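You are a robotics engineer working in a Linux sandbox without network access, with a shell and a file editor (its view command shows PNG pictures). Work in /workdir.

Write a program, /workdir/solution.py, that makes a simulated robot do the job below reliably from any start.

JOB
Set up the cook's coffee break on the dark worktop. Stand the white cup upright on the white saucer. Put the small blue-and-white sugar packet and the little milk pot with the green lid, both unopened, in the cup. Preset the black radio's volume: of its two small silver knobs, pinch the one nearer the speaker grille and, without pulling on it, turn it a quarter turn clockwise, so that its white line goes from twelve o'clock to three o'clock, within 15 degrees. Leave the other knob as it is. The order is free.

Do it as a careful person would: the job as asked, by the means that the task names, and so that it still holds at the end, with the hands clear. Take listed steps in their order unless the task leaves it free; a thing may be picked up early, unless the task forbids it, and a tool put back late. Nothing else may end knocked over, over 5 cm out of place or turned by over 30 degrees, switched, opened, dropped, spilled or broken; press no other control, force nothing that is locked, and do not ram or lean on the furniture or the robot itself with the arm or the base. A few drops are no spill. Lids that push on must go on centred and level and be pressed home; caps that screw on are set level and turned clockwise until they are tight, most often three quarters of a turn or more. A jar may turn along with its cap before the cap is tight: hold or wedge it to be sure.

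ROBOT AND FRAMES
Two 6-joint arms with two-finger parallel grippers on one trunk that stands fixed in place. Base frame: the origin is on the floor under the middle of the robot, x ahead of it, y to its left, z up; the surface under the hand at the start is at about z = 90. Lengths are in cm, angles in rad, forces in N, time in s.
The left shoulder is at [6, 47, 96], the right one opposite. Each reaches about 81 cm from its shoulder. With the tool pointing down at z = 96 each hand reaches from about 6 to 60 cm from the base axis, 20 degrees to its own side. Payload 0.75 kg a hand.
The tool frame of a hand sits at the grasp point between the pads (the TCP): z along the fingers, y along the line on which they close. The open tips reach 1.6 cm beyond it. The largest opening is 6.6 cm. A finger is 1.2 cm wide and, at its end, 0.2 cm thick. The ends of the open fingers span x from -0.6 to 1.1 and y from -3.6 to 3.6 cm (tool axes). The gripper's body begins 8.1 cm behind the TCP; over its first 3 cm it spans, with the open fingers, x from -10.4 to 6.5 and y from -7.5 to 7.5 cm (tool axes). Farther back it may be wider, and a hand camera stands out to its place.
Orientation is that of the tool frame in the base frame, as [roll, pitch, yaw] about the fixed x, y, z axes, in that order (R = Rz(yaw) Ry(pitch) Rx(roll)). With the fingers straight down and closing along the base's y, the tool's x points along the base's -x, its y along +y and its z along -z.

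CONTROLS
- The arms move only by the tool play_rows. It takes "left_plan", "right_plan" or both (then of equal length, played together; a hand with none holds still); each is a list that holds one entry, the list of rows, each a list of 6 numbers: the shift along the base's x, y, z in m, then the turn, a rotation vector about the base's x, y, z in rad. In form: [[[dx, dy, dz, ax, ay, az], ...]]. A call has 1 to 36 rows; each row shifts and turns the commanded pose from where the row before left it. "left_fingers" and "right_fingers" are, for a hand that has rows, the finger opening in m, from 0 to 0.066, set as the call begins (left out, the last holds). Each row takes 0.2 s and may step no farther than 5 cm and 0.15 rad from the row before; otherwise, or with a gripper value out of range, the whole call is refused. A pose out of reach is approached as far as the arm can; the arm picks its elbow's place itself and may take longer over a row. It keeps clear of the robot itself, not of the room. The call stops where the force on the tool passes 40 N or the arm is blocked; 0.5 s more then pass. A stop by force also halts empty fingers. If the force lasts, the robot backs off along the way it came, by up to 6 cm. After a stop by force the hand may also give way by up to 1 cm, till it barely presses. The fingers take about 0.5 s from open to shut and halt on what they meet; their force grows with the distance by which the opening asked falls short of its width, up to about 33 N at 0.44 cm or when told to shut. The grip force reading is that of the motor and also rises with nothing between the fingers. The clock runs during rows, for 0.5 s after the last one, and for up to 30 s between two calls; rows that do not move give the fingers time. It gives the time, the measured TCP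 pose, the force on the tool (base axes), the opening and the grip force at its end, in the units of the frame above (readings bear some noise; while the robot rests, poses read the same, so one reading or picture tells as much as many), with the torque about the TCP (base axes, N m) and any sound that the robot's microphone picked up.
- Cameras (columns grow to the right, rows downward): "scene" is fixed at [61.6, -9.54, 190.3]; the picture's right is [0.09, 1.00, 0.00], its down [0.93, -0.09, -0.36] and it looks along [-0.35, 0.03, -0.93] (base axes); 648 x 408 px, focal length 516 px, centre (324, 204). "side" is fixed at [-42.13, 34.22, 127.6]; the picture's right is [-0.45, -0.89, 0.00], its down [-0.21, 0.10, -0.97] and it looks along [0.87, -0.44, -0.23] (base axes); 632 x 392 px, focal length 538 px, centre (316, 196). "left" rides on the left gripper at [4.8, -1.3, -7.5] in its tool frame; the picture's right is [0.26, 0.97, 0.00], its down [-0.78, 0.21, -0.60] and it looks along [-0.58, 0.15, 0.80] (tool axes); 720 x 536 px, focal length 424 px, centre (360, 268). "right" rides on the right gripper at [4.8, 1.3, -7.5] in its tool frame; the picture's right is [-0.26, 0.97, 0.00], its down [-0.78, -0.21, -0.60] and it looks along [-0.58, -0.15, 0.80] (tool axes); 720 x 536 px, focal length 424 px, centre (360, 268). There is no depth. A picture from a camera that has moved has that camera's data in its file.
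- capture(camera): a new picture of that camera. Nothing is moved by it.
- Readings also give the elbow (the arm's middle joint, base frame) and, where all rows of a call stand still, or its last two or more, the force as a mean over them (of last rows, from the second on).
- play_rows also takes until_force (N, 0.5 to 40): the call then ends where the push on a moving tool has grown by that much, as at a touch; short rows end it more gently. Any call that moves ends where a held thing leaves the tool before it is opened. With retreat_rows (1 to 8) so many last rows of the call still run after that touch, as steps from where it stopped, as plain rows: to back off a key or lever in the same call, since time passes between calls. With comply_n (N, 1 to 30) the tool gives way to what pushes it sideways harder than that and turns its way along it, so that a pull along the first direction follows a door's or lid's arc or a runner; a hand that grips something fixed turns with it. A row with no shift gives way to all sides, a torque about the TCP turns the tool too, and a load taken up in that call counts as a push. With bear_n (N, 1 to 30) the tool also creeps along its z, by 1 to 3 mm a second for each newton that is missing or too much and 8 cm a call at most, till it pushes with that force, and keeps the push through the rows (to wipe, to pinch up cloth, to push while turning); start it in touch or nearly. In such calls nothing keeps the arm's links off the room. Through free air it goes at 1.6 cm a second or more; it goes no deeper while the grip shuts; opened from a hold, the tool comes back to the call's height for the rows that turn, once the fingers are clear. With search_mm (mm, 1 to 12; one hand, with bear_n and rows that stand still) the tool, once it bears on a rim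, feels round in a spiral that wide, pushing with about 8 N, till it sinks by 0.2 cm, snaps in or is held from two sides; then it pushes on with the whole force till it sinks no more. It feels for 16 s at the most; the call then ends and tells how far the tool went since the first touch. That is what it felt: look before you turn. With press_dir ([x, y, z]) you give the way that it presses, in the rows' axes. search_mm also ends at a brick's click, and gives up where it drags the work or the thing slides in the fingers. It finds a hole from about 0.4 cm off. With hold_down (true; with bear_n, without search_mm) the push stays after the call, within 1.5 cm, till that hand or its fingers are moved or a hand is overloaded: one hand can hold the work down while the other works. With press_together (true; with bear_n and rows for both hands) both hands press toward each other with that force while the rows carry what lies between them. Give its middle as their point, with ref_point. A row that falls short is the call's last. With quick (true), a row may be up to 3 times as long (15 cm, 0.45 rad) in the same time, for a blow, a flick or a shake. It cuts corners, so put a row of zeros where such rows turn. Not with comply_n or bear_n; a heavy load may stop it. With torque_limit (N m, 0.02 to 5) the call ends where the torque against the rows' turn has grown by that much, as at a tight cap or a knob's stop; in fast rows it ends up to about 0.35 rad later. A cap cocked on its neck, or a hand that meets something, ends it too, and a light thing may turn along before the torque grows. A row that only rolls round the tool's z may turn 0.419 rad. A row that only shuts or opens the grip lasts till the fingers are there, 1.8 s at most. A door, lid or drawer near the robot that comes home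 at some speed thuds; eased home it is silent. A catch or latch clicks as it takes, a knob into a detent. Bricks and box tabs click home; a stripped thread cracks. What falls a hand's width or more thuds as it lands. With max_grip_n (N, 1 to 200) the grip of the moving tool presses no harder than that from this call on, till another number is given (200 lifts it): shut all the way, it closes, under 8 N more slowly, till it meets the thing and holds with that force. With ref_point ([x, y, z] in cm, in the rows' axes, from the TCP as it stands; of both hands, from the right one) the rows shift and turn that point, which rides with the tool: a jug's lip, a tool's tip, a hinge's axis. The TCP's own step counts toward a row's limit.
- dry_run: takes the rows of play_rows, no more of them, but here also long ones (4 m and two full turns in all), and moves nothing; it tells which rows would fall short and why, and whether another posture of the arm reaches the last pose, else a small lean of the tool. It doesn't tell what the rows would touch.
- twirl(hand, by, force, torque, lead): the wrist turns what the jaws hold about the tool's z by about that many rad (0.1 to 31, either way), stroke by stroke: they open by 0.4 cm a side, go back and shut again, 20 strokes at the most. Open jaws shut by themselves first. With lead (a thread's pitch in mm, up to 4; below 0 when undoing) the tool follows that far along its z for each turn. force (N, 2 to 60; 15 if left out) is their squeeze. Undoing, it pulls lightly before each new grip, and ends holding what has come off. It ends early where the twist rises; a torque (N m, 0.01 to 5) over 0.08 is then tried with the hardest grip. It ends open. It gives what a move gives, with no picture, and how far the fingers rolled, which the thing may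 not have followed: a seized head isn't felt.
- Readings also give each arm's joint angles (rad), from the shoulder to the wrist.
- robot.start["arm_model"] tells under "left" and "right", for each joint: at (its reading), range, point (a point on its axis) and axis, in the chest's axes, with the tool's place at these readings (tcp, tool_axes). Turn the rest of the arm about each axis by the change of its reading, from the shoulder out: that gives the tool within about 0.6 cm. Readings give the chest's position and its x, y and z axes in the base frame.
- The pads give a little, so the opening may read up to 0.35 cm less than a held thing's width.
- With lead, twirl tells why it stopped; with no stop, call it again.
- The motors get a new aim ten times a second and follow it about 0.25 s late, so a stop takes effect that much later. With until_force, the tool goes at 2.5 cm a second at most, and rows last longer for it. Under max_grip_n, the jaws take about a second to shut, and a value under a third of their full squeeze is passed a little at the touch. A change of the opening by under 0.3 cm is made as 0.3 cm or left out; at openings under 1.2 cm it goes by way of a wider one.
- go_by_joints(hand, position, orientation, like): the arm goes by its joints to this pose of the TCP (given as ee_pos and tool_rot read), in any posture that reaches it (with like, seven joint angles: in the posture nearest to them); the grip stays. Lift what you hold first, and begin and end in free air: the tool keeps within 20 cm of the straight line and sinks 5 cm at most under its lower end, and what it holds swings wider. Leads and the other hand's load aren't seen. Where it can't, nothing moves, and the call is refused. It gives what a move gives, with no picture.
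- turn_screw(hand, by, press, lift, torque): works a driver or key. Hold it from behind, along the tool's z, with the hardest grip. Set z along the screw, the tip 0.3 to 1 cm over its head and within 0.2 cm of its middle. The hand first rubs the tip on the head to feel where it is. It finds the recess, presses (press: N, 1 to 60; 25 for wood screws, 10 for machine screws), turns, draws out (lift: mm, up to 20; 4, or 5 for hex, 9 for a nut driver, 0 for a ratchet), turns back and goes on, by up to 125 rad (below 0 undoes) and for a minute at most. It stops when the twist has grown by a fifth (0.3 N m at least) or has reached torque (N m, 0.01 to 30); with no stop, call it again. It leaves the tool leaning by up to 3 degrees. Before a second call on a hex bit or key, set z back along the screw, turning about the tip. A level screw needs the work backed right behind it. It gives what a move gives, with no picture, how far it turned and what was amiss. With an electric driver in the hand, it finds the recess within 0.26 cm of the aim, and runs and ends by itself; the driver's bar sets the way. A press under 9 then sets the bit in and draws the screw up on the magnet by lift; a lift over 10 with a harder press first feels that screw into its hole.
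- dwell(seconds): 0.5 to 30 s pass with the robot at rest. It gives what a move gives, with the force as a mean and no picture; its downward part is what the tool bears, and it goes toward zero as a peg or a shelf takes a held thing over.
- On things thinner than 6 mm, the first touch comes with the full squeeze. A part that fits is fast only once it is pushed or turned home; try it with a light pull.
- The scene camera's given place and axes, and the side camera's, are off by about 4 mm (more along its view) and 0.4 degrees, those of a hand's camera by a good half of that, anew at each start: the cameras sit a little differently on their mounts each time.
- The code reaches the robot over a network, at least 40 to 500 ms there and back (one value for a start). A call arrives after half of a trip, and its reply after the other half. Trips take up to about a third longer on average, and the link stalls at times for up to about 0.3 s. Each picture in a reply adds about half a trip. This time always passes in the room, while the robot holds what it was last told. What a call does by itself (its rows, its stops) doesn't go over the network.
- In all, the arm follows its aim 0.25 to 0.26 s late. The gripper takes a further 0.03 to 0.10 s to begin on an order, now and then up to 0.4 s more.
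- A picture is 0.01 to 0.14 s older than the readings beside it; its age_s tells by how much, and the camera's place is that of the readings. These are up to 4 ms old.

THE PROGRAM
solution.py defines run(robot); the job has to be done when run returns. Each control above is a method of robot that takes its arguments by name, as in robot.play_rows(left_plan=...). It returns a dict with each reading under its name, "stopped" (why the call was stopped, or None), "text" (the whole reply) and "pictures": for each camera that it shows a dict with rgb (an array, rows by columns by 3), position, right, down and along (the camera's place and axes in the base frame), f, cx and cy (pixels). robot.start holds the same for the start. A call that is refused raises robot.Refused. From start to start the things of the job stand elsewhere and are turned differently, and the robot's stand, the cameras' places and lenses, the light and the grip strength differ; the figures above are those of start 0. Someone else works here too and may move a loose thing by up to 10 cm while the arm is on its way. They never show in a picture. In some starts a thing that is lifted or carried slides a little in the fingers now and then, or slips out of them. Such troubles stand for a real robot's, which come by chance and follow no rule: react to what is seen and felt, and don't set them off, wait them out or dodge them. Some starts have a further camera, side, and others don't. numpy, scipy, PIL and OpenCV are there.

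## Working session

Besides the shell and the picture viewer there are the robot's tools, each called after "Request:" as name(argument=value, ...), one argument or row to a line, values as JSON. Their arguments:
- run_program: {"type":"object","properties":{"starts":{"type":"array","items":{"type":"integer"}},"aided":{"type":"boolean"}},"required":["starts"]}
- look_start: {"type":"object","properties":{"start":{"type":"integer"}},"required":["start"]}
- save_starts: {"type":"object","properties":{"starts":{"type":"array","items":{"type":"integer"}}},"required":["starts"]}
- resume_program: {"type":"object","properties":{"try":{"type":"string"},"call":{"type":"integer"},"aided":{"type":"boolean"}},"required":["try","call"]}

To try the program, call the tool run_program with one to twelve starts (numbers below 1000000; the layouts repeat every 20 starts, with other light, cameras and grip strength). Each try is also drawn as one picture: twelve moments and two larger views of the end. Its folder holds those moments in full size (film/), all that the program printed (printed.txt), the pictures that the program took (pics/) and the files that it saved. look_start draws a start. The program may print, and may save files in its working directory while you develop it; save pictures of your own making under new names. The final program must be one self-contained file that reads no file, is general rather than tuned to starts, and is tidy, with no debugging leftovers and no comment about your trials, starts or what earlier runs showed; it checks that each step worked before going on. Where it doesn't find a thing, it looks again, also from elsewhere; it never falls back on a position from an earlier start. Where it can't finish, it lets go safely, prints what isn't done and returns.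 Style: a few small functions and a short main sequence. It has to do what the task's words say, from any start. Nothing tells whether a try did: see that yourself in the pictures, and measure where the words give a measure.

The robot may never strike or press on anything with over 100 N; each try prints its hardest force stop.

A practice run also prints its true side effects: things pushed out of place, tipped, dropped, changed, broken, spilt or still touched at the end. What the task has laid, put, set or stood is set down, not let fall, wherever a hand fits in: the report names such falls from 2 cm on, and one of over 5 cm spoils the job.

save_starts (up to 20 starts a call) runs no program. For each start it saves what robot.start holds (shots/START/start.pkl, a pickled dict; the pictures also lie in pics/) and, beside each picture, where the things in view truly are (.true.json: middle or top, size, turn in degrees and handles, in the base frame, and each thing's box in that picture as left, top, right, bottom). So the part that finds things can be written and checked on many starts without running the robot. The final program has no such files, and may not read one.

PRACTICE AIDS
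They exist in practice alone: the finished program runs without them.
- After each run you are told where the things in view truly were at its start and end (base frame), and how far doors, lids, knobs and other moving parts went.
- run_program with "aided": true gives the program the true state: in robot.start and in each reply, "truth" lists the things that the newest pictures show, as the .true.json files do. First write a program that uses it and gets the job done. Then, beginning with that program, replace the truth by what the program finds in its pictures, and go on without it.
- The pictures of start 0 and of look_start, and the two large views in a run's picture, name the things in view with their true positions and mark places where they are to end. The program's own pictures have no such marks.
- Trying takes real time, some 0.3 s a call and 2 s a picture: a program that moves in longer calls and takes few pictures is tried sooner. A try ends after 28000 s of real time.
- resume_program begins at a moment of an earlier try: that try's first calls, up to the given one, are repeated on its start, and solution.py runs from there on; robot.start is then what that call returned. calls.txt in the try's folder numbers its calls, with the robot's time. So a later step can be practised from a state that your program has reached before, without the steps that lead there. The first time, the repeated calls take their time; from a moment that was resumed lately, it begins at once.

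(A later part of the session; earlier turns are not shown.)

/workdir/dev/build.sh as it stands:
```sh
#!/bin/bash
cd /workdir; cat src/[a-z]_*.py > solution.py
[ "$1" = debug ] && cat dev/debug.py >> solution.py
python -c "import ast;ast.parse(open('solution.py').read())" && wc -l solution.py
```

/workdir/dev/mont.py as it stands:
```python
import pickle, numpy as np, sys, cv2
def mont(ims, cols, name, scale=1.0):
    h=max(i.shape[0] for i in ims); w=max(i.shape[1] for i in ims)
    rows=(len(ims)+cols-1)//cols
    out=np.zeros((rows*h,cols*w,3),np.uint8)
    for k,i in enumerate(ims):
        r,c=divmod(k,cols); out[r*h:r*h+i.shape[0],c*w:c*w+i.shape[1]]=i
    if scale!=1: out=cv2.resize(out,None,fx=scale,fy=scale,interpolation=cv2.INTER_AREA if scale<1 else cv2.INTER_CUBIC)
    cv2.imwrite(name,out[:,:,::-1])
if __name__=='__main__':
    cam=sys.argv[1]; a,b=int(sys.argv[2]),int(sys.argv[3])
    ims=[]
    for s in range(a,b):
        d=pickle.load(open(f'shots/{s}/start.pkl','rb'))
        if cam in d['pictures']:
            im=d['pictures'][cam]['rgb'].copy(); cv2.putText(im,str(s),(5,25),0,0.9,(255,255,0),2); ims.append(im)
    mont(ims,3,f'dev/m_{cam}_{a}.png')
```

```bash
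cd /workdir; cat src/b_vision.py
```

```text
# ---------------------------------------------------------------- the things

TOP = 90.0                              # height of the worktop
CUP_RADIUS, CUP_INSIDE, CUP_FOOT, CUP_HEIGHT = 4.0, 3.65, 2.82, 6.7
SEAT = shift(z=0.75)                    # where the cup stands in the saucer's frame
WALL_SLOPE = (CUP_RADIUS - CUP_FOOT) / CUP_HEIGHT
HANDLE = np.array([[4.7, 0, 5.6], [5.4, 0, 5.6], [6.1, 0, 5.4], [6.6, 0, 4.8], [6.7, 0, 4.0], [6.6, 0, 3.2],
                   [6.1, 0, 2.4], [5.3, 0, 1.9]])
KNOB = shift(-1.6, -5.2, 5.6)           # the volume knob's face; x points into the radio
KNOB_WIDTH = 2.7
OTHER_KNOB = shift(-1.6, -9.9, 5.6)


def rectangle(half_x, half_y, z):
    """Sixteen points round a level rectangle, corners included."""
    edge = np.array([-1, -0.5, 0, 0.5])
    unit = np.r_[np.c_[edge, -np.ones(4)], np.c_[np.ones(4), edge]]
    return np.c_[np.r_[unit, -unit] * [half_x, half_y], np.full(16, z)]


class Shape:
    """How a convex thing looks: rims that bound its outline, and the channel in which it stands out.

    `margin` is how far to either side of a rim the search samples that channel, `least_visible` the share
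    of the outline by which it can be checked, and `least_fit` how well that must fit at a new place."""

    def __init__(self, rims, margin, channel="light", yaws=(0,), least_visible=0.3, least_fit=0.6):
        self.rims, self.margin, self.channel, self.yaws = np.array(rims), margin, channel, yaws
        self.least_visible, self.least_fit = least_visible, least_fit
        self.points = self.rims.reshape(-1, 3)
        self.middle = self.rims[0].mean(0, keepdims=True)
        rim = self.rims[0]
        along = np.roll(rim, -1, 0) - np.roll(rim, 1, 0)
        outward = np.cross(along, np.cross(rim - self.middle, along))
        self.outward = outward / norm(outward, axis=1, keepdims=True)


# A thing's frame lies on the worktop under its middle; the cup's handle points along x.
# The radio's lies under the middle of its front, and what shows of it is the grille.
SHAPES = {
    "saucer": Shape([circle(7.07, 1.35)], 0.8, least_visible=0.08),
    "cup": Shape([circle(CUP_RADIUS, CUP_HEIGHT), circle(CUP_FOOT, 0.1)], 0.45),
    "milk": Shape([circle(1.68, 1.65, 32)], 0.3, "green"),
    "sugar": Shape([rectangle(1.68, 1.09, 1.2), rectangle(1.68, 1.09, 0)], 0.25,
                   yaws=range(0, 180, 15), least_fit=0.82),
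    "radio": Shape([apply(shift(-0.08, 4.6, 8.25) @ turn("y", 90), rectangle(5.48, 6.59, 0))], 0.5,
                   yaws=range(-30, 31, 10), least_fit=0.75),
}


# ---------------------------------------------------------------- pictures

class View:
    """One picture, split into the channels that the things are found in."""

    def __init__(self, picture, arm=None):
        red, green, blue = cv2.split(cv2.GaussianBlur(picture["rgb"].astype(np.float32), (0, 0), 0.8))
        light = (red + green + blue) / 3
        self.channels = {"light": light, "blue": (blue - red) / (blue + red + 20),
                         "green": 400 * np.maximum(green - np.maximum(red, blue) - 0.04 * light, 0) / (light + 40)}
        self.focal, self.centre = picture["f"], np.array([picture["cx"], picture["cy"]])
        self.stated, self.arm = stated_pose(picture), arm
        self.hidden = np.zeros(light.shape, np.uint8)

    def project(self, camera, points):
        local = apply(inv(camera), points)
        depth = np.where(local[..., 2:] > 0.5, local[..., 2:], np.nan)
        return self.centre + self.focal * local[..., :2] / depth

    def sample(self, channel, pixels, mask=None):
        """The channel at these pixels; nan outside the picture and under the mask."""
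        image = self.channels[channel] if mask is None else np.where(mask, np.nan, self.channels[channel])
        flat = np.nan_to_num(pixels, nan=-9).reshape(-1, 2) - 0.5
        rows = np.resize(flat, (len(flat) // 1024 + 1, 1024, 2)).astype(np.float32)
        values = cv2.remap(image, rows, None, cv2.INTER_LINEAR, borderValue=np.nan)
        return values.ravel()[:len(flat)].reshape(pixels.shape[:-1])

    def cover(self, pixels, grow):
        """A mask of the convex hull of these pixels, grown by so many."""
        mask = np.zeros_like(self.hidden)
        pixels = pixels[np.isfinite(pixels).all(1)]
        if len(pixels):
            hull = cv2.convexHull(np.clip(pixels, -9000, 9000).astype(np.int32))
            cv2.fillConvexPoly(mask, hull, 1)
            cv2.polylines(mask, [hull], True, 1, 2 * grow + 1)
        return mask


def outline(points, pixels, count):
    """Points spread along the outline of a convex body, and the outward normals in the picture."""
    shown = np.isfinite(pixels).all(1)
    points, pixels = points[shown], pixels[shown]
    first = cv2.convexHull(pixels.astype(np.float32), returnPoints=False)[:, 0]
    second = np.roll(first, -1)
    sides = pixels[second] - pixels[first]
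    lengths = norm(sides, axis=1)
    where = np.interp((np.arange(count) + 0.5) / count * lengths.sum(), np.r_[0, lengths.cumsum()],
                      np.arange(len(lengths) + 1))
    k, part = where.astype(int), (where % 1)[:, None]
    normals = np.c_[sides[k, 1], -sides[k, 0]] / lengths[k, None]
    return points[first[k]] * (1 - part) + points[second[k]] * part, normals


def find_mount(view, arm):
    """The hand camera's true pose in the tool frame, from where the dark fingertips show."""
    mount = arm.stated_mount
    for span, step, gap in ((0.8, 0.1, 5), (0.16, 0.02, 1.5)):
        steps = np.arange(-span, span + step / 2, step)
        mounts, score = shift(*grid(steps, steps, steps)) @ mount, 0
        for side in (-1, 1):
            corners = finger_corners(side, arm.opening, FINGER[:2])
            points, normals = outline(corners, view.project(mount, corners), 90)
            near_tip = points[:, 2] > -1
            pixels, across = view.project(mounts, points[near_tip]), gap * normals[near_tip]
            ratio = (view.sample("light", pixels + across) + 12) / (view.sample("light", pixels - across) + 12)
            score = score + np.nansum(np.tanh(np.log(ratio) / 0.4), axis=1)
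        mount = mounts[score.argmax()]
    return mount


# ---------------------------------------------------------------- what is known of the scene

STANDING = np.array([3, 3, 0.03, 0.2, 0.2, 20])         # spread of a thing newly found on the worktop
SPREADS = {"left": [1.3, 1.3, 1.3, 2.5, 2.5, 3], "right": [1.3, 1.3, 1.3, 2.5, 2.5, 3],
           "scene": [0.4, 0.4, 0.6, 0.4, 0.4, 0.4], **{name: STANDING for name in SHAPES}}
SLOT = {name: slice(6 * i, 6 * i + 6) for i, name in enumerate(SPREADS)}
NUDGED = np.array([0.5, 0.5, 0.03, 0.2, 0.2, 2])        # spread of a thing that the hand has touched
JOINT_DRIFT = np.full(6, 0.07)                          # change of a joint's offset between pictures


class Scene:
    """A Kalman filter over the joint offsets, the scene camera's error and the things' poses."""

    def __init__(self, robot):
        self.robot = robot
        self.arms = [Arm(robot, "left"), Arm(robot, "right")]
        self.state = np.zeros(6 * len(SLOT))
        self.cov = np.diag(np.concatenate(list(SPREADS.values())) ** 2)
        self.standing = set()           # the things known to stand free on the worktop
        self.sightings = dict.fromkeys(SHAPES, 0)   # how often each has shown at its present place
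        self.in_cup = set()
        self.surveyed = False           # whether all this has been checked since the last trouble
        self.view = None                # the last picture that was looked at
        for arm in self.arms:
            arm.mount = find_mount(self.capture(arm), arm)

    def pose(self, name):
        return to_pose(self.state[SLOT[name]])

    def put(self, name, pose, spread=STANDING):
        """Start a thing's estimate afresh."""
        slot = SLOT[name]
        self.state[slot] = to_values(pose)
        self.cov[slot, :] = self.cov[:, slot] = 0
        self.cov[slot, slot] = np.diag(np.square(spread))
        self.standing.add(name)
        self.sightings[name] = 0

    def loosen(self, name, spread):
        """Allow for a change of about this much."""
        self.cov[SLOT[name], SLOT[name]] += np.diag(np.square(spread))

    def capture(self, arm=None):
        name = arm.name if arm else "scene"
        view = View(self.robot.capture(camera=name)["pictures"][name], arm)
        if arm:
            arm.read = arm.inverse(view.stated @ inv(arm.stated_mount), clip=True)
            self.loosen(name, JOINT_DRIFT)
        for each in [arm] if arm else self.arms:
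            _, wrist, tool = each.links(each.joints)
            parts = [finger_corners(-1, each.opening), finger_corners(1, each.opening), each.load]
            if not arm:
                parts += [*HAND, apply(inv(tool) @ wrist, FOREARM)]
            for points in parts:
                view.hidden |= view.cover(self.pixels(view, tool, points), 5 if arm else 3)
        return view

    def camera(self, view, state=None):
        state = self.state if state is None else state
        if view.arm:
            return view.arm.forward(view.arm.read + state[..., SLOT[view.arm.name]]) @ view.arm.mount
        return view.stated @ to_pose(state[..., SLOT["scene"]])

    def pixels(self, view, pose, points):
        return view.project(self.camera(view), apply(pose, points))

    def slopes(self, view, name, points):
        """Where points of a thing show, and how that changes with the state."""
        states = self.state + np.r_[np.zeros((1, len(self.state))), 1e-4 * np.eye(len(self.state))]
        pixels = view.project(self.camera(view, states), apply(to_pose(states[:, SLOT[name]]), points))
        return pixels[0], np.moveaxis(pixels[1:] - pixels[0], 0, -1) / 1e-4

    def scale(self, view, pose):
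        """Pixels to the cm at a pose."""
        return view.focal / norm(pose[:3, 3] - self.camera(view)[:3, 3])

    def match(self, view, shape, poses, mask):
        """For each pose: the share of the visible outline that is there, and the share that is visible."""
        every = slice(None, None, len(shape.outward) // 16 if len(poses) > 1000 else 1)
        rims, across = shape.rims[:, every], shape.margin * shape.outward[every]
        inner, outer = (self.pixels(view, poses, points.reshape(-1, 3)).reshape(len(poses), len(rims), -1, 2)
                        for points in (rims - across, rims + across))
        outermost = np.nan_to_num(outer * (outer - inner)[:, :1]).sum(-1).argmax(1)[:, None, :, None]
        inner, outer = (view.sample(shape.channel, np.take_along_axis(pixels, outermost, 1)[:, 0], mask)
                        for pixels in (inner, outer))
        contrast = (inner - outer) / (inner + outer + 20)
        visible = np.isfinite(contrast).sum(1)
        return np.nansum(np.tanh(np.maximum(contrast, 0) / 0.18), axis=1) / (visible + 0.5), visible / rims.shape[1]

    def search(self, view, name, mask, places, yaws, least_score, least_visible):
        """The pose, among these places and turns, at which the thing's outline fits best; None if none fits."""
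        best, found = least_score, None
        for yaw in yaws if len(places) else ():
            poses = places @ turn("z", yaw)
            score, visible = self.match(view, SHAPES[name], poses, mask)
            score[visible < least_visible] = 0
            if score.max() > best:
                best, found = score.max(), poses[score.argmax()]
        return found

    def locate(self, view, name, mask):
        """Fit a thing to the picture, where it was or else at a new place. Tells whether that worked."""
        shape, known, near = SHAPES[name], self.pose(name), None
        step = 0.8 * shape.margin
        around = lambda radius: shift(*grid(*[np.arange(-radius, radius + step, step)] * 2)) @ known
        if name in self.standing:
            near = self.search(view, name, mask, around(1.5), [0], 0.78, shape.least_visible)
            if not (self.is_gone(view, name, mask) if near is None else self.has_moved(view, name, near)):
                return near is not None and self.refine(view, name, near, mask) > 0.45
        if name in self.standing and view.arm:
            places = shift(*around(13)[:, :2, 3].T, TOP)
        else:
            places = shift(*grid(np.arange(22, 68, step), np.arange(-58, 58, step)), TOP)
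        places = places[np.isfinite(view.sample("light", self.pixels(view, places, shape.middle), mask))[:, 0]]
        far = self.search(view, name, mask, places, shape.yaws, 0.75, 0.55)
        pose = near if far is None else far
        if pose is not None and (name not in self.standing or self.has_moved(view, name, pose)):
            self.put(name, pose)
        return pose is not None and self.refine(view, name, pose, mask) > shape.least_fit

    def edges(self, view, name, mask, reach):
        """Outline points of a thing, their normals, and the pixels at which the edge really lies (nan for none)."""
        shape, pose = SHAPES[name], self.pose(name)
        points, normals = outline(shape.points, self.pixels(view, pose, shape.points), 60)
        pixels = self.pixels(view, pose, points)
        reach = max(3, reach * self.scale(view, pose))
        steps = np.arange(-reach - 1, reach + 1.1, 0.5)
        line = view.sample(shape.channel, pixels[:, None] + steps[:, None] * normals[:, None], mask)
        fall = line[:, :-4] - line[:, 4:]
        clear = np.isfinite(fall).all(1)
        fall = np.nan_to_num(fall)
        peaks = (fall[:, 1:-1] >= np.maximum(fall[:, :-2], fall[:, 2:])) & (fall[:, 1:-1] > 10)
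        peaks &= fall[:, 1:-1] > 0.4 * fall.max(1, keepdims=True)
        outermost = peaks.shape[1] - peaks[:, ::-1].argmax(1)
        before, at, after = (fall[np.arange(len(fall)), outermost + k] for k in (-1, 0, 1))
        offset = steps[2 + outermost] + 0.25 * (before - after) / (before - 2 * at + after - 1e-6)
        offset[~peaks.any(1)] = np.nan
        return points[clear], normals[clear], (pixels + offset[:, None] * normals)[clear]

    def correct(self, view, name, marks, prior, noise):
        """One round of the filter's update, from what `edges` gives. Gives the covariance and the errors left."""
        points, normals, seen = (values[np.isfinite(marks[2][:, 0])] for values in marks)
        pixels, slopes = self.slopes(view, name, points)
        slopes = np.einsum("ni,nij->nj", normals, slopes)
        errors = ((seen - pixels) * normals).sum(1) + slopes @ (self.state - prior)
        shared = slopes @ self.cov @ slopes.T + 0.2
        left_over = np.zeros(len(errors))
        for _ in range(4):
            gain = np.linalg.solve(shared + np.diag(noise ** 2 + 2 * left_over ** 2), slopes @ self.cov).T
            left_over = errors - slopes @ gain @ errors
        self.state = prior + gain @ errors
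        return self.cov - gain @ slopes @ self.cov, left_over

    def is_gone(self, view, name, mask):
        score, visible = self.match(view, SHAPES[name], self.pose(name)[None], mask)
        return visible[0] >= SHAPES[name].least_visible and score[0] < 0.5

    def has_moved(self, view, name, pose):
        middle = SHAPES[name].middle
        pixels, slope = self.slopes(view, name, middle)
        error = (self.pixels(view, pose, middle) - pixels)[0]
        spread = slope[0] @ self.cov @ slope[0].T + np.eye(2) * (0.25 * self.scale(view, pose)) ** 2
        turned = name == "sugar" and abs(wrap(2 * (to_values(pose)[5] - self.state[SLOT[name]][5]))) > 45
        return turned or not error @ inv(spread) @ error < 14

    def mask(self, view, but=None):
        """What is hidden by the hand and by the standing things."""
        return view.hidden | sum(view.cover(self.pixels(view, self.pose(name), SHAPES[name].points), 3)
                                 for name in self.standing - {but})

    def look(self, arm=None, also=()):
        """Take a picture, find the standing things and `also` in it, and refine the state.

        Gives True for each thing that shows and False for each that should show but doesn't."""
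        view, shown = self.capture(arm), {}
        for name in SHAPES:
            if name not in self.standing and name not in also:
                continue
            before, mask = (self.state.copy(), self.cov.copy(), set(self.standing)), self.mask(view, but=name)
            if self.locate(view, name, mask):
                shown[name] = True
                self.sightings[name] += 1
                continue
            self.state, self.cov, self.standing = before
            if name in self.standing and self.is_gone(view, name, mask):
                shown[name] = False
        if shown.get("cup"):
            self.find_handle(view, self.mask(view))
        for each in self.arms:
            each.offset = self.state[SLOT[each.name]].copy()
        self.view = view
        return shown

    def find_handle(self, view, mask):
        """Turn the cup's estimate to where a thin, light loop shows beside it."""
        turns = np.arange(0, 360, 4)
        pixels = self.pixels(view, self.pose("cup") @ turn("z", turns), HANDLE)
        beside = 0.9 * self.scale(view, self.pose("cup")) * circle(1, 0, 8)[:, :2]
        around = view.sample("light", pixels[:, :, None] + beside).reshape(len(turns), len(HANDLE), 2, 4)
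        light, ground = view.sample("light", pixels, mask), around.max(2).min(2)
        score = np.nansum(np.tanh((light - ground) / (light + ground + 20) / 0.2) - 0.4, axis=1)
        if score.max() > 0.7:
            self.state[SLOT["cup"]][5] += turns[score.argmax()]

    def refine(self, view, name, pose, mask):
        """Pull a thing's middle to where it was found, then fit its outline. Tells how well, from 0 to 1."""
        prior, middle = self.state.copy(), SHAPES[name].middle.repeat(2, axis=0)
        self.correct(view, name, (middle, np.eye(2), self.pixels(view, pose, middle)), prior, 2.0)
        for reach in (0.8, 0.6, 0.4, 0.25, 0.2):
            marks = self.edges(view, name, mask, reach)
            cov, errors = self.correct(view, name, marks, prior, 0.9)
        self.cov = (cov + cov.T) / 2
        close = (abs(errors) < 1.2).sum()
        return close / len(marks[0]) * self.match(view, SHAPES[name], self.pose(name)[None], mask)[0][0] if close > 11 else 0


def shows_in_cup(scene, name):
    """Whether the last picture has a patch of the thing's colour inside the cup's rim."""
    view, cup = scene.view, scene.pose("cup")
    mouth = view.cover(scene.pixels(view, cup, circle(CUP_INSIDE - 0.4, CUP_HEIGHT)), 0) > view.hidden
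    channel, least = {"milk": ("green", 25), "sugar": ("blue", 0.1)}[name]
    colour = view.channels[channel][mouth]
    return mouth.any() and (colour > np.median(colour) + least).sum() > 0.5 * scene.scale(view, cup) ** 2


def line_angle(scene):
    """The knob's white line in the last picture, clockwise from twelve o'clock; None if it isn't plain."""
    angles, offsets = grid(np.arange(-135, 225), np.arange(-0.21, 0.22, 0.03))
    frames = scene.pose("radio") @ KNOB @ turn("x", angles) @ shift(y=offsets)
    strips = lattice([0], [-0.26, -0.05, 0.05, 0.26], np.arange(0.55, 1.1, 0.05))
    light = scene.view.sample("light", scene.pixels(scene.view, frames, strips), scene.view.hidden)
    light = light.reshape(len(frames), 4, -1)
    line, beside = light[:, 1:3].mean(1), light[:, ::3].max(1)
    scores = np.nan_to_num((line - beside) / (line + beside + 20)).mean(1) * (1 - 2 * offsets ** 2)
    return angles[scores.argmax()] if scores.max() > 0.12 else None
```

```bash
cd /workdir; cat src/c_plan.py
```

```text
# ---------------------------------------------------------------- keeping clear

# Upright blocks: the thing in whose frame they stand, middle x, y, half sides, rounding, bottom and top.
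BLOCKS = {
    "saucer": ("saucer", 0, 0, 0, 0, 7.1, 0, 1.8),
    "cup": ("cup", 0, 0, 0, 0, CUP_RADIUS, 0, CUP_HEIGHT),
    "handle": ("cup", 5.4, 0, 1.1, 0, 0.6, 1.4, 6.1),
    "milk": ("milk", 0, 0, 0, 0, 1.8, 0, 1.7),
    "sugar": ("sugar", 0, 0, 1.7, 1.1, 0, 0, 1.2),
    "radio": ("radio", 4.3, 0, 4.3, 13, 0, 0, 16.4),
    "radio's handle": ("radio", 4.3, 0, 1.5, 12, 0, 0, 19.4),
    "knob": ("radio", -0.8, KNOB[1, 3], 0.8, 1.35, 0, 4.2, 7),
    "other knob": ("radio", -0.8, OTHER_KNOB[1, 3], 0.8, 1.35, 0, 4.2, 7),
    "things to its right": ("radio", 42.5, -110, 40, 100, 0, 0, 30),
    "wall": ("radio", 52, 0, 40, 200, 0, 0, 60),
}
LOWEST, HIGHEST = np.array([[-120, -95, -66, -150, 20, -165], [120, 62, 70, 150, 121, 165]])


def free_space(scene, points, ignore=()):
    """How far each point is from the nearest block."""
    least = np.full(points.shape[:-1], 99.0)
    for part, (name, x, y, half_x, half_y, rounding, bottom, top) in BLOCKS.items():
        if name in scene.standing and part not in ignore:
            local = apply(inv(scene.pose(name) @ shift(x, y)), points)
            beside = norm(np.maximum(abs(local[..., :2]) - [half_x, half_y], 0), axis=-1) - rounding
            beyond = np.maximum(local[..., 2] - top, bottom - local[..., 2])
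            least = np.minimum(least, np.hypot(np.maximum(beside, 0), np.maximum(beyond, 0)))
    return least


def finger_points(opening, count=3):
    sections = np.concatenate([np.linspace(a, b, count, endpoint=False) for a, b in zip(FINGER, FINGER[1:])])
    return np.r_[finger_corners(-1, opening, sections), finger_corners(1, opening, sections)]


def clearance(scene, arm, joints, opening, ignore=(), load=NOTHING):
    """The least gap between the arm and the room; with something to ignore, fingers and load may be low."""
    _, wrist, tool = arm.links(joints)
    front = np.r_[finger_points(opening) if opening else NOTHING, load]
    points = np.concatenate([apply(tool, np.vstack([front, *HAND])), apply(wrist, FOREARM)], axis=-2)
    heights = points[..., len(front) if ignore else 0:, 2] - TOP
    return np.minimum(free_space(scene, points, ignore).min(-1), heights.min(-1))


def rate(scene, arm, poses, opening, ignore=(), load=NOTHING, least_gap=0.5, ample_gap=2.5):
    """How good each series of tool poses is: by its tightest gap and the joints' comfort; -inf if it won't do."""
    joints = arm.inverse(poses) - arm.offset
    fit = ((joints > LOWEST) & (joints < HIGHEST)).all((-2, -1))
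    fit &= (abs(np.diff(joints, axis=-2)) < 90).all((-2, -1))
    joints = joints[fit]
    gap = clearance(scene, arm, joints + arm.offset, opening, ignore, load).min(-1)
    stretch = np.maximum(STRETCHED - joints[..., 2], 0)
    strain = (stretch / 15) ** 4 + 0.02 * stretch + 0.004 * abs(joints[..., 3]) + 0.002 * abs(joints[..., 5])
    score = np.full(fit.shape, -np.inf)
    score[fit] = np.where(gap > least_gap, np.minimum(gap, ample_gap) - strain.max(-1), -np.inf)
    return score


def best_of(candidates, scores):
    """The best score and its candidate."""
    return scores.max(), candidates.reshape(-1, *candidates.shape[scores.ndim:])[scores.argmax()]


def first_is_best(plans):
    return max(plans, key=lambda plan: plan[0])


def travel(scene, arm, goal, margin=2.5):
    """Go to a tool pose by the joints, on the least bent way that keeps clear."""
    start, end = arm.joints, arm.inverse(goal)
    if np.isnan(end).any():
        raise Trouble(f"a pose is out of the {arm.name} arm's reach")
    bends = np.random.default_rng(0).normal(size=(400, 2, 1, 6)) * [12, 20, 20, 15, 20, 20]
    bends *= np.linspace(0, 1, len(bends))[:, None, None, None] ** 0.7
    low, high = (pick.reduce([start, end, limit]) for pick, limit in ((np.minimum, LOWEST), (np.maximum, HIGHEST)))

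    def way(bend, t):
        sway = 4 * t * (1 - t) * (bend[..., 0, :, :] + (1 - 2 * t) * bend[..., 1, :, :])
        return np.clip(start + t * (end - start) + sway, low, high)

    t = np.linspace(0, 1, 25)[:, None]
    ends = clearance(scene, arm, np.array([start, end]), arm.opening, load=arm.load) - 0.2
    needed = np.minimum(margin, np.minimum(ends[0] + 6 * t, ends[1] + 6 * (1 - t)))[:, 0]
    for batch in np.split(bends, 16):
        clear = (clearance(scene, arm, way(batch, t), arm.opening, load=arm.load) > needed).all(-1)
        if clear.any():
            bend = batch[clear.argmax()]
            steps = 24 * (abs(np.diff(way(bend, t), axis=0)) / [4.5, 5, 6, 9, 8, 9]).max()
            return arm.follow(way(bend, eased(steps)[:, None]))
    raise Trouble(f"the {arm.name} arm has no clear way")


# ---------------------------------------------------------------- grasps

class Grasps:
    """The ways to pinch a small thing across one of its widths: tool poses in its frame, and their costs."""

    def __init__(self, width, height, overlap, yaws, skews=(0,), cost=0):
        yaw, skew, lean = grid(yaws, skews, np.arange(-49, 50, 7))
        self.poses = shift(z=height) @ turn("z", yaw + skew) @ turn("y", lean) @ DOWN @ shift(-0.3, 0, overlap - 1.6)
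        self.width, self.costs = width, cost + 0.03 * abs(lean) + 0.05 * abs(skew)


GRASPS = {"sugar": [Grasps(2.2, 0.85, 0.45, (0, 180), (-22, -11, 0, 11, 22)),
                    Grasps(3.4, 0.85, 0.45, (90, 270), (-11, 0, 11), cost=1)],
          "milk": [Grasps(3.4, 1.4, 0.7, range(0, 360, 10))]}
HOVER = 7.0                             # how far back along the fingers a grasp begins
PLAY = 2.0                              # how much wider than a thing the fingers come down on it
RELEASE = 0.4                           # how much wider than a thing they open in the cup
CARRY_HEIGHT = 4.0                      # clears the saucer's rim even if the cup slides to the fingertips
KNOB_HOVER = 4.0
RUN_UP = 7                              # roll made with open fingers, which takes up the joints' play
CUP_BODY = np.r_[SHAPES["cup"].points[::4], HANDLE[::2]]


def approach(grasps):
    return grasps[..., None, :, :] @ shift(z=[0, -3, -HOVER])


def plan_pick(scene, arm, name):
    """The score of the best grasp on a small thing, that grasp in the thing's frame, and its width."""
    plans = []
    for grasps in GRASPS[name]:
        poses = approach(scene.pose(name) @ grasps.poses)
        scores = rate(scene, arm, poses, grasps.width + PLAY, (name,), least_gap=0.3) - grasps.costs
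        plans.append((*best_of(grasps.poses, scores), grasps.width))
    return first_is_best(plans)


def plan_drop(scene, arm, name, grasp, width):
    """The score of the best tool pose (in the cup's frame) to let a thing go from, deep and clear of the wall."""
    leans = np.arange(-24, 25, 8)
    side, height = grid(np.arange(-2, 2.1, 0.2), np.arange(4, 7.1, 0.2))
    poses = shift(side, 0, height) @ turn("y", leans)[:, None] @ DOWN
    x, y, z = np.moveaxis(apply(poses, np.r_[finger_points(width, 9), apply(inv(grasp), SHAPES[name].points)]), -1, 0)
    gaps = np.maximum(CUP_INSIDE - WALL_SLOPE * (CUP_HEIGHT - z) - np.hypot(x, y), z - CUP_HEIGHT - 0.2).min(-1)
    depths = np.where(gaps > 0.1, 0.3 * gaps - height, -np.inf)
    poses = turn("z", np.arange(0, 360, 10))[:, None] @ poses[np.arange(len(leans)), depths.argmax(1)]
    scores = rate(scene, arm, approach(scene.pose("cup") @ poses), width, ("cup", "handle"), least_gap=1)
    return best_of(poses, scores + depths.max(1) - depths.max() - 0.02 * abs(leans))


def plan_transfer(scene, name):
    """The score, arm, grasp, its width and the drop of the best way to put a small thing in the cup."""
    plans = []
    for arm in scene.arms:
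        picking, grasp, width = plan_pick(scene, arm, name)
        dropping, drop = plan_drop(scene, arm, name, grasp, width + RELEASE)
        plans.append((picking + dropping, arm, grasp, width, drop))
    return first_is_best(plans)


def carry_way(start, end, t):
    """The cup's poses between two places at the carrying height; it stays upright."""
    first, last = (angle_of(pose[..., 1, 0], pose[..., 0, 0])[..., None] for pose in (start, end))
    x, y = (start[..., k, 3, None] * (1 - t) + end[..., k, 3, None] * t for k in (0, 1))
    return shift(x, y, TOP + CARRY_HEIGHT) @ turn("z", first + t * wrap(last - first))


def plan_carry(scene, place):
    """The score, arm, pinch on the rim and end pose (both in the things' frames) to carry the cup to a place."""
    cup, plans = scene.pose("cup"), [(-np.inf, None, None, None)]
    side, flip, lean = grid(np.arange(60, 301, 15), (0, 180), (-35, -25, -12, 0, 12, 25, 35))
    pinches = (turn("z", side - 90) @ shift(0, 3.7, CUP_HEIGHT - 1.2) @ turn("x", -10) @ turn("z", flip)
               @ turn("y", lean) @ DOWN @ shift(-0.3, 0, -0.6))
    turns = np.arange(-120, 121, 20)
    ends = turn("z", to_values(cup)[5] - to_values(place)[5] + turns)
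    ways = np.concatenate([carry_way(cup, place @ ends, np.linspace(0, 1, 6)), place @ ends[:, None]], axis=1)
    ignore = ("cup", "handle", "saucer") if max(cup[2, 3], place[2, 3]) > TOP + 0.3 else ("cup", "handle")
    for arm in scene.arms:
        scores = rate(scene, arm, approach(cup @ pinches), PLAY, ("cup",), ample_gap=2) - 0.03 * abs(lean)
        for pinch, score in zip(pinches[np.isfinite(scores)], scores[np.isfinite(scores)]):
            poses = np.concatenate([ways @ pinch, ways[:, -1:] @ pinch @ shift(z=-HOVER)], axis=1)
            on_the_way = rate(scene, arm, poses, PLAY, ignore, apply(inv(pinch), CUP_BODY))
            total, end = best_of(ends, score + on_the_way - 0.002 * abs(turns))
            plans.append((total, arm, pinch, end))
    return first_is_best(plans)


def plan_stopover(scene, next_score):
    """A free spot for the cup from which the next move scores best, and the plan to carry it there."""
    nearest = min(scene.pose(name)[0, 3] for name in scene.standing)
    spots = shift(*grid(nearest + np.arange(0, 10, 3), np.arange(-21, 22, 3)), TOP)
    spots = spots[free_space(scene, spots[:, :3, 3], ("cup", "handle")) > CUP_RADIUS + 3]
    plans, trial = [(-np.inf, None, None)], copy.copy(scene)
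    for spot in spots:
        carry = plan_carry(scene, spot)
        if np.isfinite(carry[0]):
            trial.state = scene.state.copy()
            trial.state[SLOT["cup"]] = to_values(spot @ carry[3])
            plans.append((next_score(trial) + 0.5 * carry[0], spot, carry))
    return first_is_best(plans)


def on_knob(roll, tilt):
    """The tool's pose in the radio's frame when it pinches the knob, tilted down and rolled about the knob's axis."""
    return KNOB @ turn("x", roll) @ shift(0.55) @ turn("y", tilt - 90) @ DOWN @ shift(-0.3, 0, -1.05)


def plan_stroke(scene, angle):
    """The score, arm, tilt and rolls (run-up, first, last) of the best stroke that turns the knob toward an angle."""
    tilt, first, most = grid((24, 28, 32), np.arange(-50, 51, 5), (48, 32))
    rolls = np.c_[first - np.sign(angle) * RUN_UP, first, first + np.clip(angle, -most, most)]
    poses = scene.pose("radio") @ on_knob(rolls, tilt[:, None])
    poses = np.concatenate([shift(-KNOB_HOVER) @ poses[:, :1], poses, shift(-KNOB_HOVER) @ poses[:, -1:]], axis=1)
    plans = []
    for arm in scene.arms:
        scores = rate(scene, arm, poses, None, least_gap=1.0, ample_gap=2.2) + 0.03 * abs(rolls[:, 2] - first)
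        plans.append((scores.max(), arm, tilt[scores.argmax()], rolls[scores.argmax()]))
    return first_is_best(plans)


def plan_view(scene, arm, target, distance, lean, bearing):
    """The score and tool pose of a view of a point, about from this distance, lean of the tool and bearing."""
    turned, leaned, farther = grid(np.arange(-80, 81, 5), np.arange(-10, 21, 10), np.arange(0.9, 1.6, 0.1))
    sighted = arm.mount[:3, 3] + np.outer(distance * farther, arm.mount[:3, 2])
    poses = shift(*target) @ turn("z", turned) @ turn("y", -lean - leaned) @ DOWN @ shift(*-sighted.T)
    scores = rate(scene, arm, poses[:, None], WIDE_OPEN, least_gap=5, ample_gap=5)
    return best_of(poses, scores - 0.03 * abs(turned - bearing) - 0.05 * abs(leaned) - 3 * abs(farther - 1))
```

```bash
cd /workdir; cat src/d_job.py
```

```text
# ---------------------------------------------------------------- looking round

def park(scene, but=None):
    for arm in scene.arms:
        goal = shift(26, arm.shoulder[1], TOP + 23) @ DOWN
        if arm is not but and arm.miss(goal) > 6:
            travel(scene, arm, goal)


def look_at(scene, target, distance, lean, bearing, arms=None, also=()):
    """Look at a point with the hand that can do it best. Gives the things that showed."""
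    plans = [(*plan_view(scene, arm, target, distance, lean, -np.sign(arm.shoulder[1]) * bearing), arm)
             for arm in arms or scene.arms]
    score, pose, arm = first_is_best(plans)
    if not np.isfinite(score):
        return set()
    park(scene, but=arm)
    travel(scene, arm, pose, margin=5)
    return {name for name, shown in scene.look(arm, also).items() if shown}


def find(scene, name, middle):
    """Search the worktop round a point for a thing, till it shows again in a look straight at it."""
    aheads, view = ([(16, 0, 8)], (40, 20, 10)) if name == "radio" else ([(-6, 0, 0), (8, 0, 0)], (30, 0, 30))
    for target in [middle + ahead + (0, aside, 0) for aside in (0, 20, -20, 40, -40) for ahead in aheads]:
        if name not in scene.standing:
            look_at(scene, target, *view, also={name})
        if name in scene.standing and name in look_at(scene, apply(scene.pose(name), SHAPES[name].middle)[0], *view):
            return
        scene.standing.discard(name)


def survey(scene):
    """Find everything anew, from above and with both hands, which also measures the joints' offsets."""
    park(scene)
    for name in scene.standing | {"left", "right"}:
        scene.loosen(name, NUDGED if name in SHAPES else 0.3 * np.array(SPREADS[name]))
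    scene.sightings = dict.fromkeys(SHAPES, 0)
    scene.look(None, set(SHAPES) - {"radio"})
    places = [scene.pose(name)[:3, 3] for name in scene.standing - {"radio"}]
    middle = np.mean(places, axis=0) if places else np.array([42, 0, TOP])
    for arm in scene.arms:
        for ahead, *view in (((14, 6, 8), 42, 20, 0), (0, 36, 0, 10), (0, 32, 0, 55)):
            look_at(scene, middle + ahead, *view, [arm], SHAPES)
    if "saucer" in scene.standing and "cup" not in scene.standing:
        scene.put("cup", scene.pose("saucer") @ SEAT)
    for name in reversed(SHAPES):
        if scene.sightings[name] >= 3:
            scene.in_cup.discard(name)
        elif name in scene.in_cup:
            scene.standing.discard(name)
        else:
            find(scene, name, middle)
    scene.surveyed = True


def need(scene, *names):
    missing = sorted(set(names) - scene.standing)
    if missing:
        raise Trouble(f"not found: {', '.join(missing)}")


def watch(scene, arm, name):
    """Check with the hand's camera, or else from above, that a thing is still where the plan has it."""
    before, shown = scene.pose(name), scene.look(arm).get(name)
    missing = (scene.look().get(name) if shown is None else shown) is False
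    way, rotation = between(before, scene.pose(name))
    if missing or norm(way) > 1.5 or norm(rotation) > 0.35:
        raise Trouble(f"the {name} is not where it was")


# ---------------------------------------------------------------- handling

def take(scene, arm, name, grasp, width, force, body):
    """Come down on a thing along the fingers, looking on the way, and grip it."""
    park(scene, but=arm)
    travel(scene, arm, scene.pose(name) @ grasp @ shift(z=-HOVER))
    watch(scene, arm, name)
    arm.grip(width + PLAY)
    arm.glide(scene.pose(name) @ grasp @ shift(z=-3.5))
    watch(scene, arm, name)
    arm.settle(scene.pose(name) @ grasp, within=0.22)
    arm.grip(0, force)
    if not 0.4 * width < arm.opening < width + 0.8:
        raise Trouble(f"the grip on the {name} missed")
    arm.load = apply(inv(arm.pose) @ scene.pose(name), body)
    scene.standing.remove(name)


def release(arm, by):
    """Open by so much, draw the fingers back along themselves and open wide."""
    arm.grip(arm.opening + by)
    arm.load = NOTHING
    arm.glide(arm.pose @ shift(z=-HOVER), step=1.5)
    arm.grip(WIDE_OPEN)


def check_grip(arm):
    """Give the fingers time to shut, and see that there is still something between them."""
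    arm.play(np.zeros((6, 6)))
    if arm.opening < 0.15:
        arm.load = NOTHING
        raise Trouble("what the hand held has slipped out")


def carry(arm, pinch, end):
    """Lift the pinched cup and carry it level to over its end pose."""
    start = arm.pose @ inv(pinch)
    arm.glide(carry_way(start, end, np.zeros(1))[0] @ pinch, step=0.6)
    arm.follow(arm.inverse(carry_way(start, end, eased(norm(between(start, end)[0]) / 2 + 3)) @ pinch))
    check_grip(arm)


def set_down(scene, arm, pinch, end):
    arm.lower(end @ pinch)
    scene.put("cup", end, NUDGED)
    release(arm, 1.4)


def move_cup(scene, arm, pinch, end, place):
    """Carry the cup by its rim to `place()`; if that goes wrong, back to where it stood."""
    take(scene, arm, "cup", pinch, 0.35, 200, CUP_BODY)
    origin = scene.pose("cup")
    pinch = inv(origin) @ arm.pose
    try:
        carry(arm, pinch, place() @ end)
        watch(scene, arm, "saucer")
    except Trouble:
        check_grip(arm)
        carry(arm, pinch, origin)
        set_down(scene, arm, pinch, origin)
        raise
    set_down(scene, arm, pinch, place() @ end)
    scene.look(arm)


def prepare(scene, plan):
    """Make a plan; if it is awkward, and much easier with the cup elsewhere, move the cup there first."""
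    score, *details = plan(scene)
    if score < 1.5:
        better, spot, carrying = plan_stopover(scene, lambda trial: plan(trial)[0])
        if better > score + 3:
            move_cup(scene, *carrying[1:], lambda: spot)
            score, *details = plan(scene)
    if not np.isfinite(score):
        raise Trouble("no arm has the room and the reach")
    return details


def drop_in_cup(scene, arm, drop):
    """Lower the held thing into the cup."""
    arm.glide(arm.pose @ shift(z=-HOVER), step=1.5)
    travel(scene, arm, scene.pose("cup") @ drop @ shift(z=-HOVER - 1))
    watch(scene, arm, "cup")
    check_grip(arm)
    arm.glide(scene.pose("cup") @ drop @ shift(z=-4.5))
    watch(scene, arm, "cup")
    arm.glide(scene.pose("cup") @ drop, touching=True)
    release(arm, RELEASE + 0.2)
    scene.loosen("cup", NUDGED)


def transfer(scene, name):
    """Pick a small thing up and put it in the cup; if that goes wrong, back where it was."""
    arm, grasp, width, drop = prepare(scene, lambda trial: plan_transfer(trial, name))
    take(scene, arm, name, grasp, width, 6, np.r_[circle(2.1, 1.8, 8), circle(2.1, 0, 8)])
    origin = arm.pose
    try:
        drop_in_cup(scene, arm, drop)
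    except Trouble:
        check_grip(arm)
        if len(arm.load):
            travel(scene, arm, origin @ shift(z=-HOVER))
            arm.glide(origin, touching=True)
            release(arm, PLAY)
        raise
    scene.in_cup.add(name)
    scene.look(arm)


def read_knob(scene):
    """Look down on the knob, so that it mirrors the dark worktop, and read its line."""
    for lean, bearing in ((18, 0), (8, 25), (25, -20)):
        target = (scene.pose("radio") @ KNOB @ shift(0, 3.5, 1))[:3, 3]
        if "radio" in look_at(scene, target, 27, lean, bearing) and line_angle(scene) is not None:
            return line_angle(scene)
    raise Trouble("the knob's line does not show")


def stroke_knob(scene, angle, force):
    """Pinch the knob and roll the hand about its axis, by this angle or as much of it as there is room for."""
    score, arm, tilt, (run_up, first, last) = plan_stroke(scene, angle)
    if not np.isfinite(score):
        raise Trouble("there is no room to turn the knob")
    at = lambda roll, back=0: scene.pose("radio") @ shift(-back) @ on_knob(roll, tilt)
    park(scene, but=arm)
    travel(scene, arm, at(run_up, KNOB_HOVER))
    watch(scene, arm, "radio")
    arm.grip(KNOB_WIDTH + 1.1)
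    for pose in (at(run_up, 2), at(run_up), at((run_up + first) / 2), at(first)):
        arm.glide(pose)
    arm.grip(0, force)
    scene.loosen("radio", NUDGED)
    if abs(arm.opening - KNOB_WIDTH) > 0.5:
        raise Trouble("the grip on the knob missed")
    arm.follow(arm.inverse(at(first + (last - first) * eased(abs(last - first) / 4), back=-0.05)), touching=True)
    arm.grip(KNOB_WIDTH + 1.1)
    arm.glide(shift(-KNOB_HOVER) @ arm.pose)
    arm.grip(WIDE_OPEN)


# ---------------------------------------------------------------- the job

def put_in_cup(scene, name):
    if name in scene.in_cup:
        return
    need(scene, "cup", "radio")
    if name in scene.standing:
        transfer(scene, name)
    else:
        look_at(scene, scene.pose("cup")[:3, 3], 22, -25, 40)
    if not shows_in_cup(scene, name):
        raise Trouble(f"the {name} does not show in the cup")
    scene.in_cup.add(name)


def stand_on_saucer(scene):
    need(scene, "cup", "saucer", "radio")
    seat = lambda: scene.pose("saucer") @ SEAT
    off_centre = lambda: norm(between(seat(), scene.pose("cup"))[0])
    if off_centre() > 1:
        move_cup(scene, *prepare(scene, lambda trial: plan_carry(trial, seat())), seat)
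    if not {"cup", "saucer"} <= look_at(scene, seat()[:3, 3], 32, 15, 20) or off_centre() > 1:
        raise Trouble("the cup does not show on the middle of the saucer")


def set_volume(scene):
    need(scene, "radio")
    for force in (10, 10, 14, 20, 30, None):
        rest = 90 - read_knob(scene)
        if abs(rest) <= 6:
            return
        if force:
            stroke_knob(scene, rest, force)
    raise Trouble("the knob does not reach three o'clock")


def let_go(scene):
    """Set down whatever is still held, and get the fingers out of where they are."""
    for arm in scene.arms:
        try:
            if len(arm.load):
                arm.lower(shift(z=TOP - apply(arm.pose, arm.load)[:, 2].min()) @ arm.pose)
            if arm.opening < WIDE_OPEN - 0.3:
                release(arm, 1.0)
        except Trouble as trouble:
            print("While letting go,", trouble)
            arm.load = NOTHING
            arm.grip(WIDE_OPEN)


def attempt(scene, step, *args):
    """Do a step, after a new survey each time that it goes wrong. Tells whether it worked."""
    for _ in range(4):
        try:
            if not scene.surveyed:
                let_go(scene)
                survey(scene)
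            step(scene, *args)
            return True
        except (Trouble, scene.robot.Refused) as trouble:
            print("Looking again, since", trouble)
            scene.surveyed = False
    return False


def run(robot):
    scene = Scene(robot)
    for _ in range(2):      # the second round checks that everything still holds, and mends what doesn't
        done = {"the sugar packet in the cup": attempt(scene, put_in_cup, "sugar"),
                "the milk pot in the cup": attempt(scene, put_in_cup, "milk"),
                "the cup on the saucer": attempt(scene, stand_on_saucer),
                "the volume knob at three o'clock": attempt(scene, set_volume)}
    try:
        let_go(scene)
        park(scene)
    except (Trouble, robot.Refused) as trouble:
        print("The arms are not parked, since", trouble)
    undone = [goal for goal, worked in done.items() if not worked]
    print("Not done: " + "; ".join(undone) if undone else "The coffee break is set up.")
```

```bash
cd /workdir; cat dev/plan_test.py; echo ------; cat dev/debug.py; echo -----; cat dev/mc.py; ls runs
```

```text
import sys; sys.path.insert(0,'dev')
from offline import *
from multiprocessing import Pool
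exec(open('src/c_plan.py').read()+open('src/d_job.py').read())
tl=lambda g: f'{np.degrees(np.arccos(-g[2,2])):.0f}'
def job(s):
    d,T=load(s); sc=Scene(Fake(d))
    for n,p in T.items(): sc.put(n,shift(*p[:3])@turn('z',p[3]))
    t=time.time(); out=[]; el=lambda a,p: f'{a.inverse(p)[...,2].min():.0f}'
    def prep(plan):
        sco=plan(sc)[0]
        if sco<1.5:
            b,spot,c=plan_stopover(sc,lambda tr:plan(tr)[0])
            out.append(f'[{sco:.1f} '+(f'{"GO" if b>sco+3 else "no"} {b:.1f} {spot[:2,3].round()} {c[1].name[0]}{c[0]:.1f}]' if spot is not None else ']'))
            if b>sco+3: sc.put('cup',spot@c[3])
        return plan(sc)
    for n in ITEMS:
        sco,a,g,dp=prep(lambda tr:plan_transfer(tr,n))
        out.append(f'{n[0]}{a.name[0]}{sco:.1f}({tl(g)},{tl(dp)},{el(a,approach(np.array([sc.pose(n)@g,sc.pose("cup")@dp])))})'); sc.standing.remove(n)
    seat=sc.pose('saucer')@SEAT; c=prep(lambda tr:plan_carry(tr,seat))
    out.append(f'c{c[1].name[0]}{c[0]:.1f}({tl(c[2])},{el(c[1],shift(z=3.5)@np.array([sc.pose("cup"),seat@c[3]])@c[2])})'); sc.put('cup',seat@c[3])
    k=plan_stroke(sc,90); out.append(f'k{k[1].name[0]}{k[0]:.1f}({k[3][2]-k[3][1]},{el(k[1],sc.pose("radio")@on_knob(k[3],k[2]))})')
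    return f"{s} {' '.join(out).replace('-inf','X')} {time.time()-t:.0f}s"
with Pool(2) as p: print('\n'.join(p.map(job,range(int(sys.argv[1]),int(sys.argv[2])),1)))
------


# ======== development only
import pickle as _pickle, traceback as _tb, time as _time, inspect as _inspect, builtins as _b
np.set_printoptions(precision=2, suppress=True, linewidth=200)
_detail = open("detail.txt", "w"); _R = None
def _say(*a): _b.print(f"[{_R.n} {_R.clock:.0f}s]", *a, file=_detail, flush=True)
def print(*a): _say(*a); _b.print(f"[{_R.n}]", *a)
class _Logged:
    def __init__(s, robot):
        s._r, s.start, s.Refused, s.log, s.n, s.clock = robot, robot.start, robot.Refused, [], 0, 0
    def __getattr__(s, name):
        if name.startswith("__"): raise AttributeError(name)
        f = getattr(s._r, name)
        def call(**kw):
            r = f(**kw); s.n += 1
            stack = [x.function for x in _inspect.stack(0)[1:12] if not x.function.startswith("_w")]
            s.log.append((name, kw, r, stack)); s.clock = r.get("clock", s.clock)
            if r.get("stopped"): print(f"STOPPED {r['stopped']} in {stack[:5]}")
            extra = [l for l in r["text"].split("\n") if l and not l.startswith(("left", "right", "chest", "clock"))]
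            if name == "play_rows" and extra: _say("TEXT", extra)
            return r
        return call
def _wrap(owner, name, show):
    f = getattr(owner, name) if owner else globals()[name]
    def _w(*a, **k):
        r = f(*a, **k); _say(name, _inspect.stack(0)[1].function + ":", show(r, *a, **k)); return r
    setattr(owner, name, _w) if owner else globals().__setitem__(name, _w)
_snaps = []
def _snap(s):
    return dict(state=s.state.copy(), cov=s.cov.copy(), standing=set(s.standing), in_cup=set(s.in_cup),
                arms=[{k: copy.copy(v) for k, v in a.__dict__.items() if k != "robot"} for a in s.arms])
_look0 = Scene.look
def _wlook(s, arm=None, also=()):
    b = _snap(s); r = _look0(s, arm, also); _snaps.append((_R.n, arm.name if arm else None, set(also), b, _snap(s), r)); return r
Scene.look = _wlook
_tilt = lambda p: round(float(np.degrees(np.arccos(-p[2, 2]))))
_wrap(Scene, "look", lambda r, s, arm=None, *a: (arm.name if arm else "scene") + " " + " ".join(f"{n[:3]}{s.state[SLOT[n]][[0,1,5]].round(1)}" if ok else f"{n}:GONE" for n, ok in r.items()))
_wrap(Arm, "glide", lambda r, s, goal, *a, **k: f"{s.name} off {s.pose[:3,3] - goal[:3,3]} at {goal[:3,3].round(1)}")
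_wrap(Arm, "grip", lambda r, s, o, *a, **k: f"{s.name} {o:.1f} -> {s.opening}")
_wrap(None, "line_angle", lambda r, *a: r)
_wrap(None, "shows_in_cup", lambda r, s, n: (n, r))
_wrap(None, "plan_stroke", lambda r, *a: (round(r[0], 1), r[1].name, r[2], r[3]))
_wrap(None, "take", lambda r, s, arm, name, g, *a: (arm.name, name, _tilt(g)))
_wrap(None, "plan_stopover", lambda r, *a: (r[0], None if r[1] is None else r[1][:2, 3]))
_run = run
def run(robot):
    global _R
    _R = _Logged(robot); t = _time.process_time()
    try:
        _run(_R)
    except Exception:
        print(_tb.format_exc())
    _pickle.dump((robot.start, _R.log), open("log.pkl", "wb"))
    _pickle.dump(_snaps, open("snaps.pkl", "wb"))
    _say(f"END cpu {_time.process_time() - t:.0f}")
-----
"""Monte-Carlo: move one thing by 5-10 cm and see whether plans exist."""
import sys; sys.path.insert(0,'dev')
from offline import *
from multiprocessing import Pool
exec(open('src/c_plan.py').read()+open('src/d_job.py').read())
name=sys.argv[1]; N=int(sys.argv[2]); R={'sugar':2.0,'milk':1.8,'cup':4,'saucer':7.1}[name]
def job(s):
    d,T=load(s); sc=Scene(Fake(d)); rng=np.random.default_rng(s); out=[]
    while len(out)<N:
        for n,p in T.items(): sc.put(n,shift(*p[:3])@turn('z',p[3]))
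        if name in('milk','saucer'): sc.standing.remove('sugar')
        if name=='saucer': sc.standing.remove('milk')
        a=rng.uniform(0,6.283); p=sc.pose(name); p[:2,3]+=rng.uniform(5,10)*np.array([np.cos(a),np.sin(a)])
        pts=apply(p,np.r_[circle(R,0.5),[[0,0,.5]],HANDLE if name=='cup' else NOTHING])
        if free_space(sc,pts,(name,'handle' if name=='cup' else '')).min()<0.3 or p[0,3]-R<T['radio'][0]-29.4: continue
        sc.put(name,p); rel=(inv(sc.pose('radio'))@p)
        if name in('sugar','milk'): score=max(plan_pick(sc,arm,name)[0] for arm in sc.arms)
        elif name=='cup':
            near=shift(p[0,3]-3,p[1,3],TOP); score=plan_carry(sc,near)[0]
        else:
            sc.put('cup',shift(35,-2,TOP)@turn('z',T['cup'][3])); score=plan_carry(sc,p@SEAT)[0]
        out.append((s,score,*to_values(rel)[[0,1,5]],*p[:2,3],free_space(sc,p[None,:3,3],(name,'handle' if name=='cup' else ''))[0]))
    return out
with Pool(2) as P: O=np.array(sum(P.map(job,range(20),1),[]))
bad=O[~np.isfinite(O[:,1])]; print(name,'infeasible',len(bad),'of',len(O),'score<0:',(O[:,1]<0).sum())
for b in bad[:int(sys.argv[3])]: print('  ',b[[0,2,3,4,5,6,7]].round(1))
002_start0
003_start0
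004_start1
005_start1
006_start1
006_start14
007_start18
007_start4
008_start3
009_start3
010_start14
010_start2
011_start0
011_start1
011_start5
012_start12
012_start19
012_start2
012_start4
012_start7
012_start9
013_start19
013_start26
013_start28
013_start29
013_start30
013_start31
013_start33
013_start34
013_start35
013_start36
014_start27
014_start28
014_start32
014_start34
014_start37
014_start38
```

```bash
cd /workdir; sed -i 's/sco,a,g,dp=prep/sco,a,g,w,dp=prep/' dev/plan_test.py; grep -n "ITEMS" dev/offline.py dev/plan_test.py | head; dev/build.sh debug; time python dev/plan_test.py 0 20
```

```text
dev/plan_test.py:17:    for n in ITEMS:
1174 solution.pymultiprocessing.pool.RemoteTraceback: 
"""
Traceback (most recent call last):
  File "/workdir/dev/plan_test.py", line 17, in job
    for n in ITEMS:
             ^^^^^
NameError: name 'ITEMS' is not defined
"""

The above exception was the direct cause of the following exception:

Traceback (most recent call last):
  File "/workdir/dev/plan_test.py", line 24, in <module>
    with Pool(2) as p: print('\n'.join(p.map(job,range(int(sys.argv[1]),int(sys.argv[2])),1)))
                                       ~~~~~^^^^^^^^^^^^^^^^^^^^^^^^^^^^^^^^^^^^^^^^^^^^^^^^
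NameError: name 'ITEMS' is not defined

real	0m2.314s
user	0m3.409s
sys	0m0.839s
```

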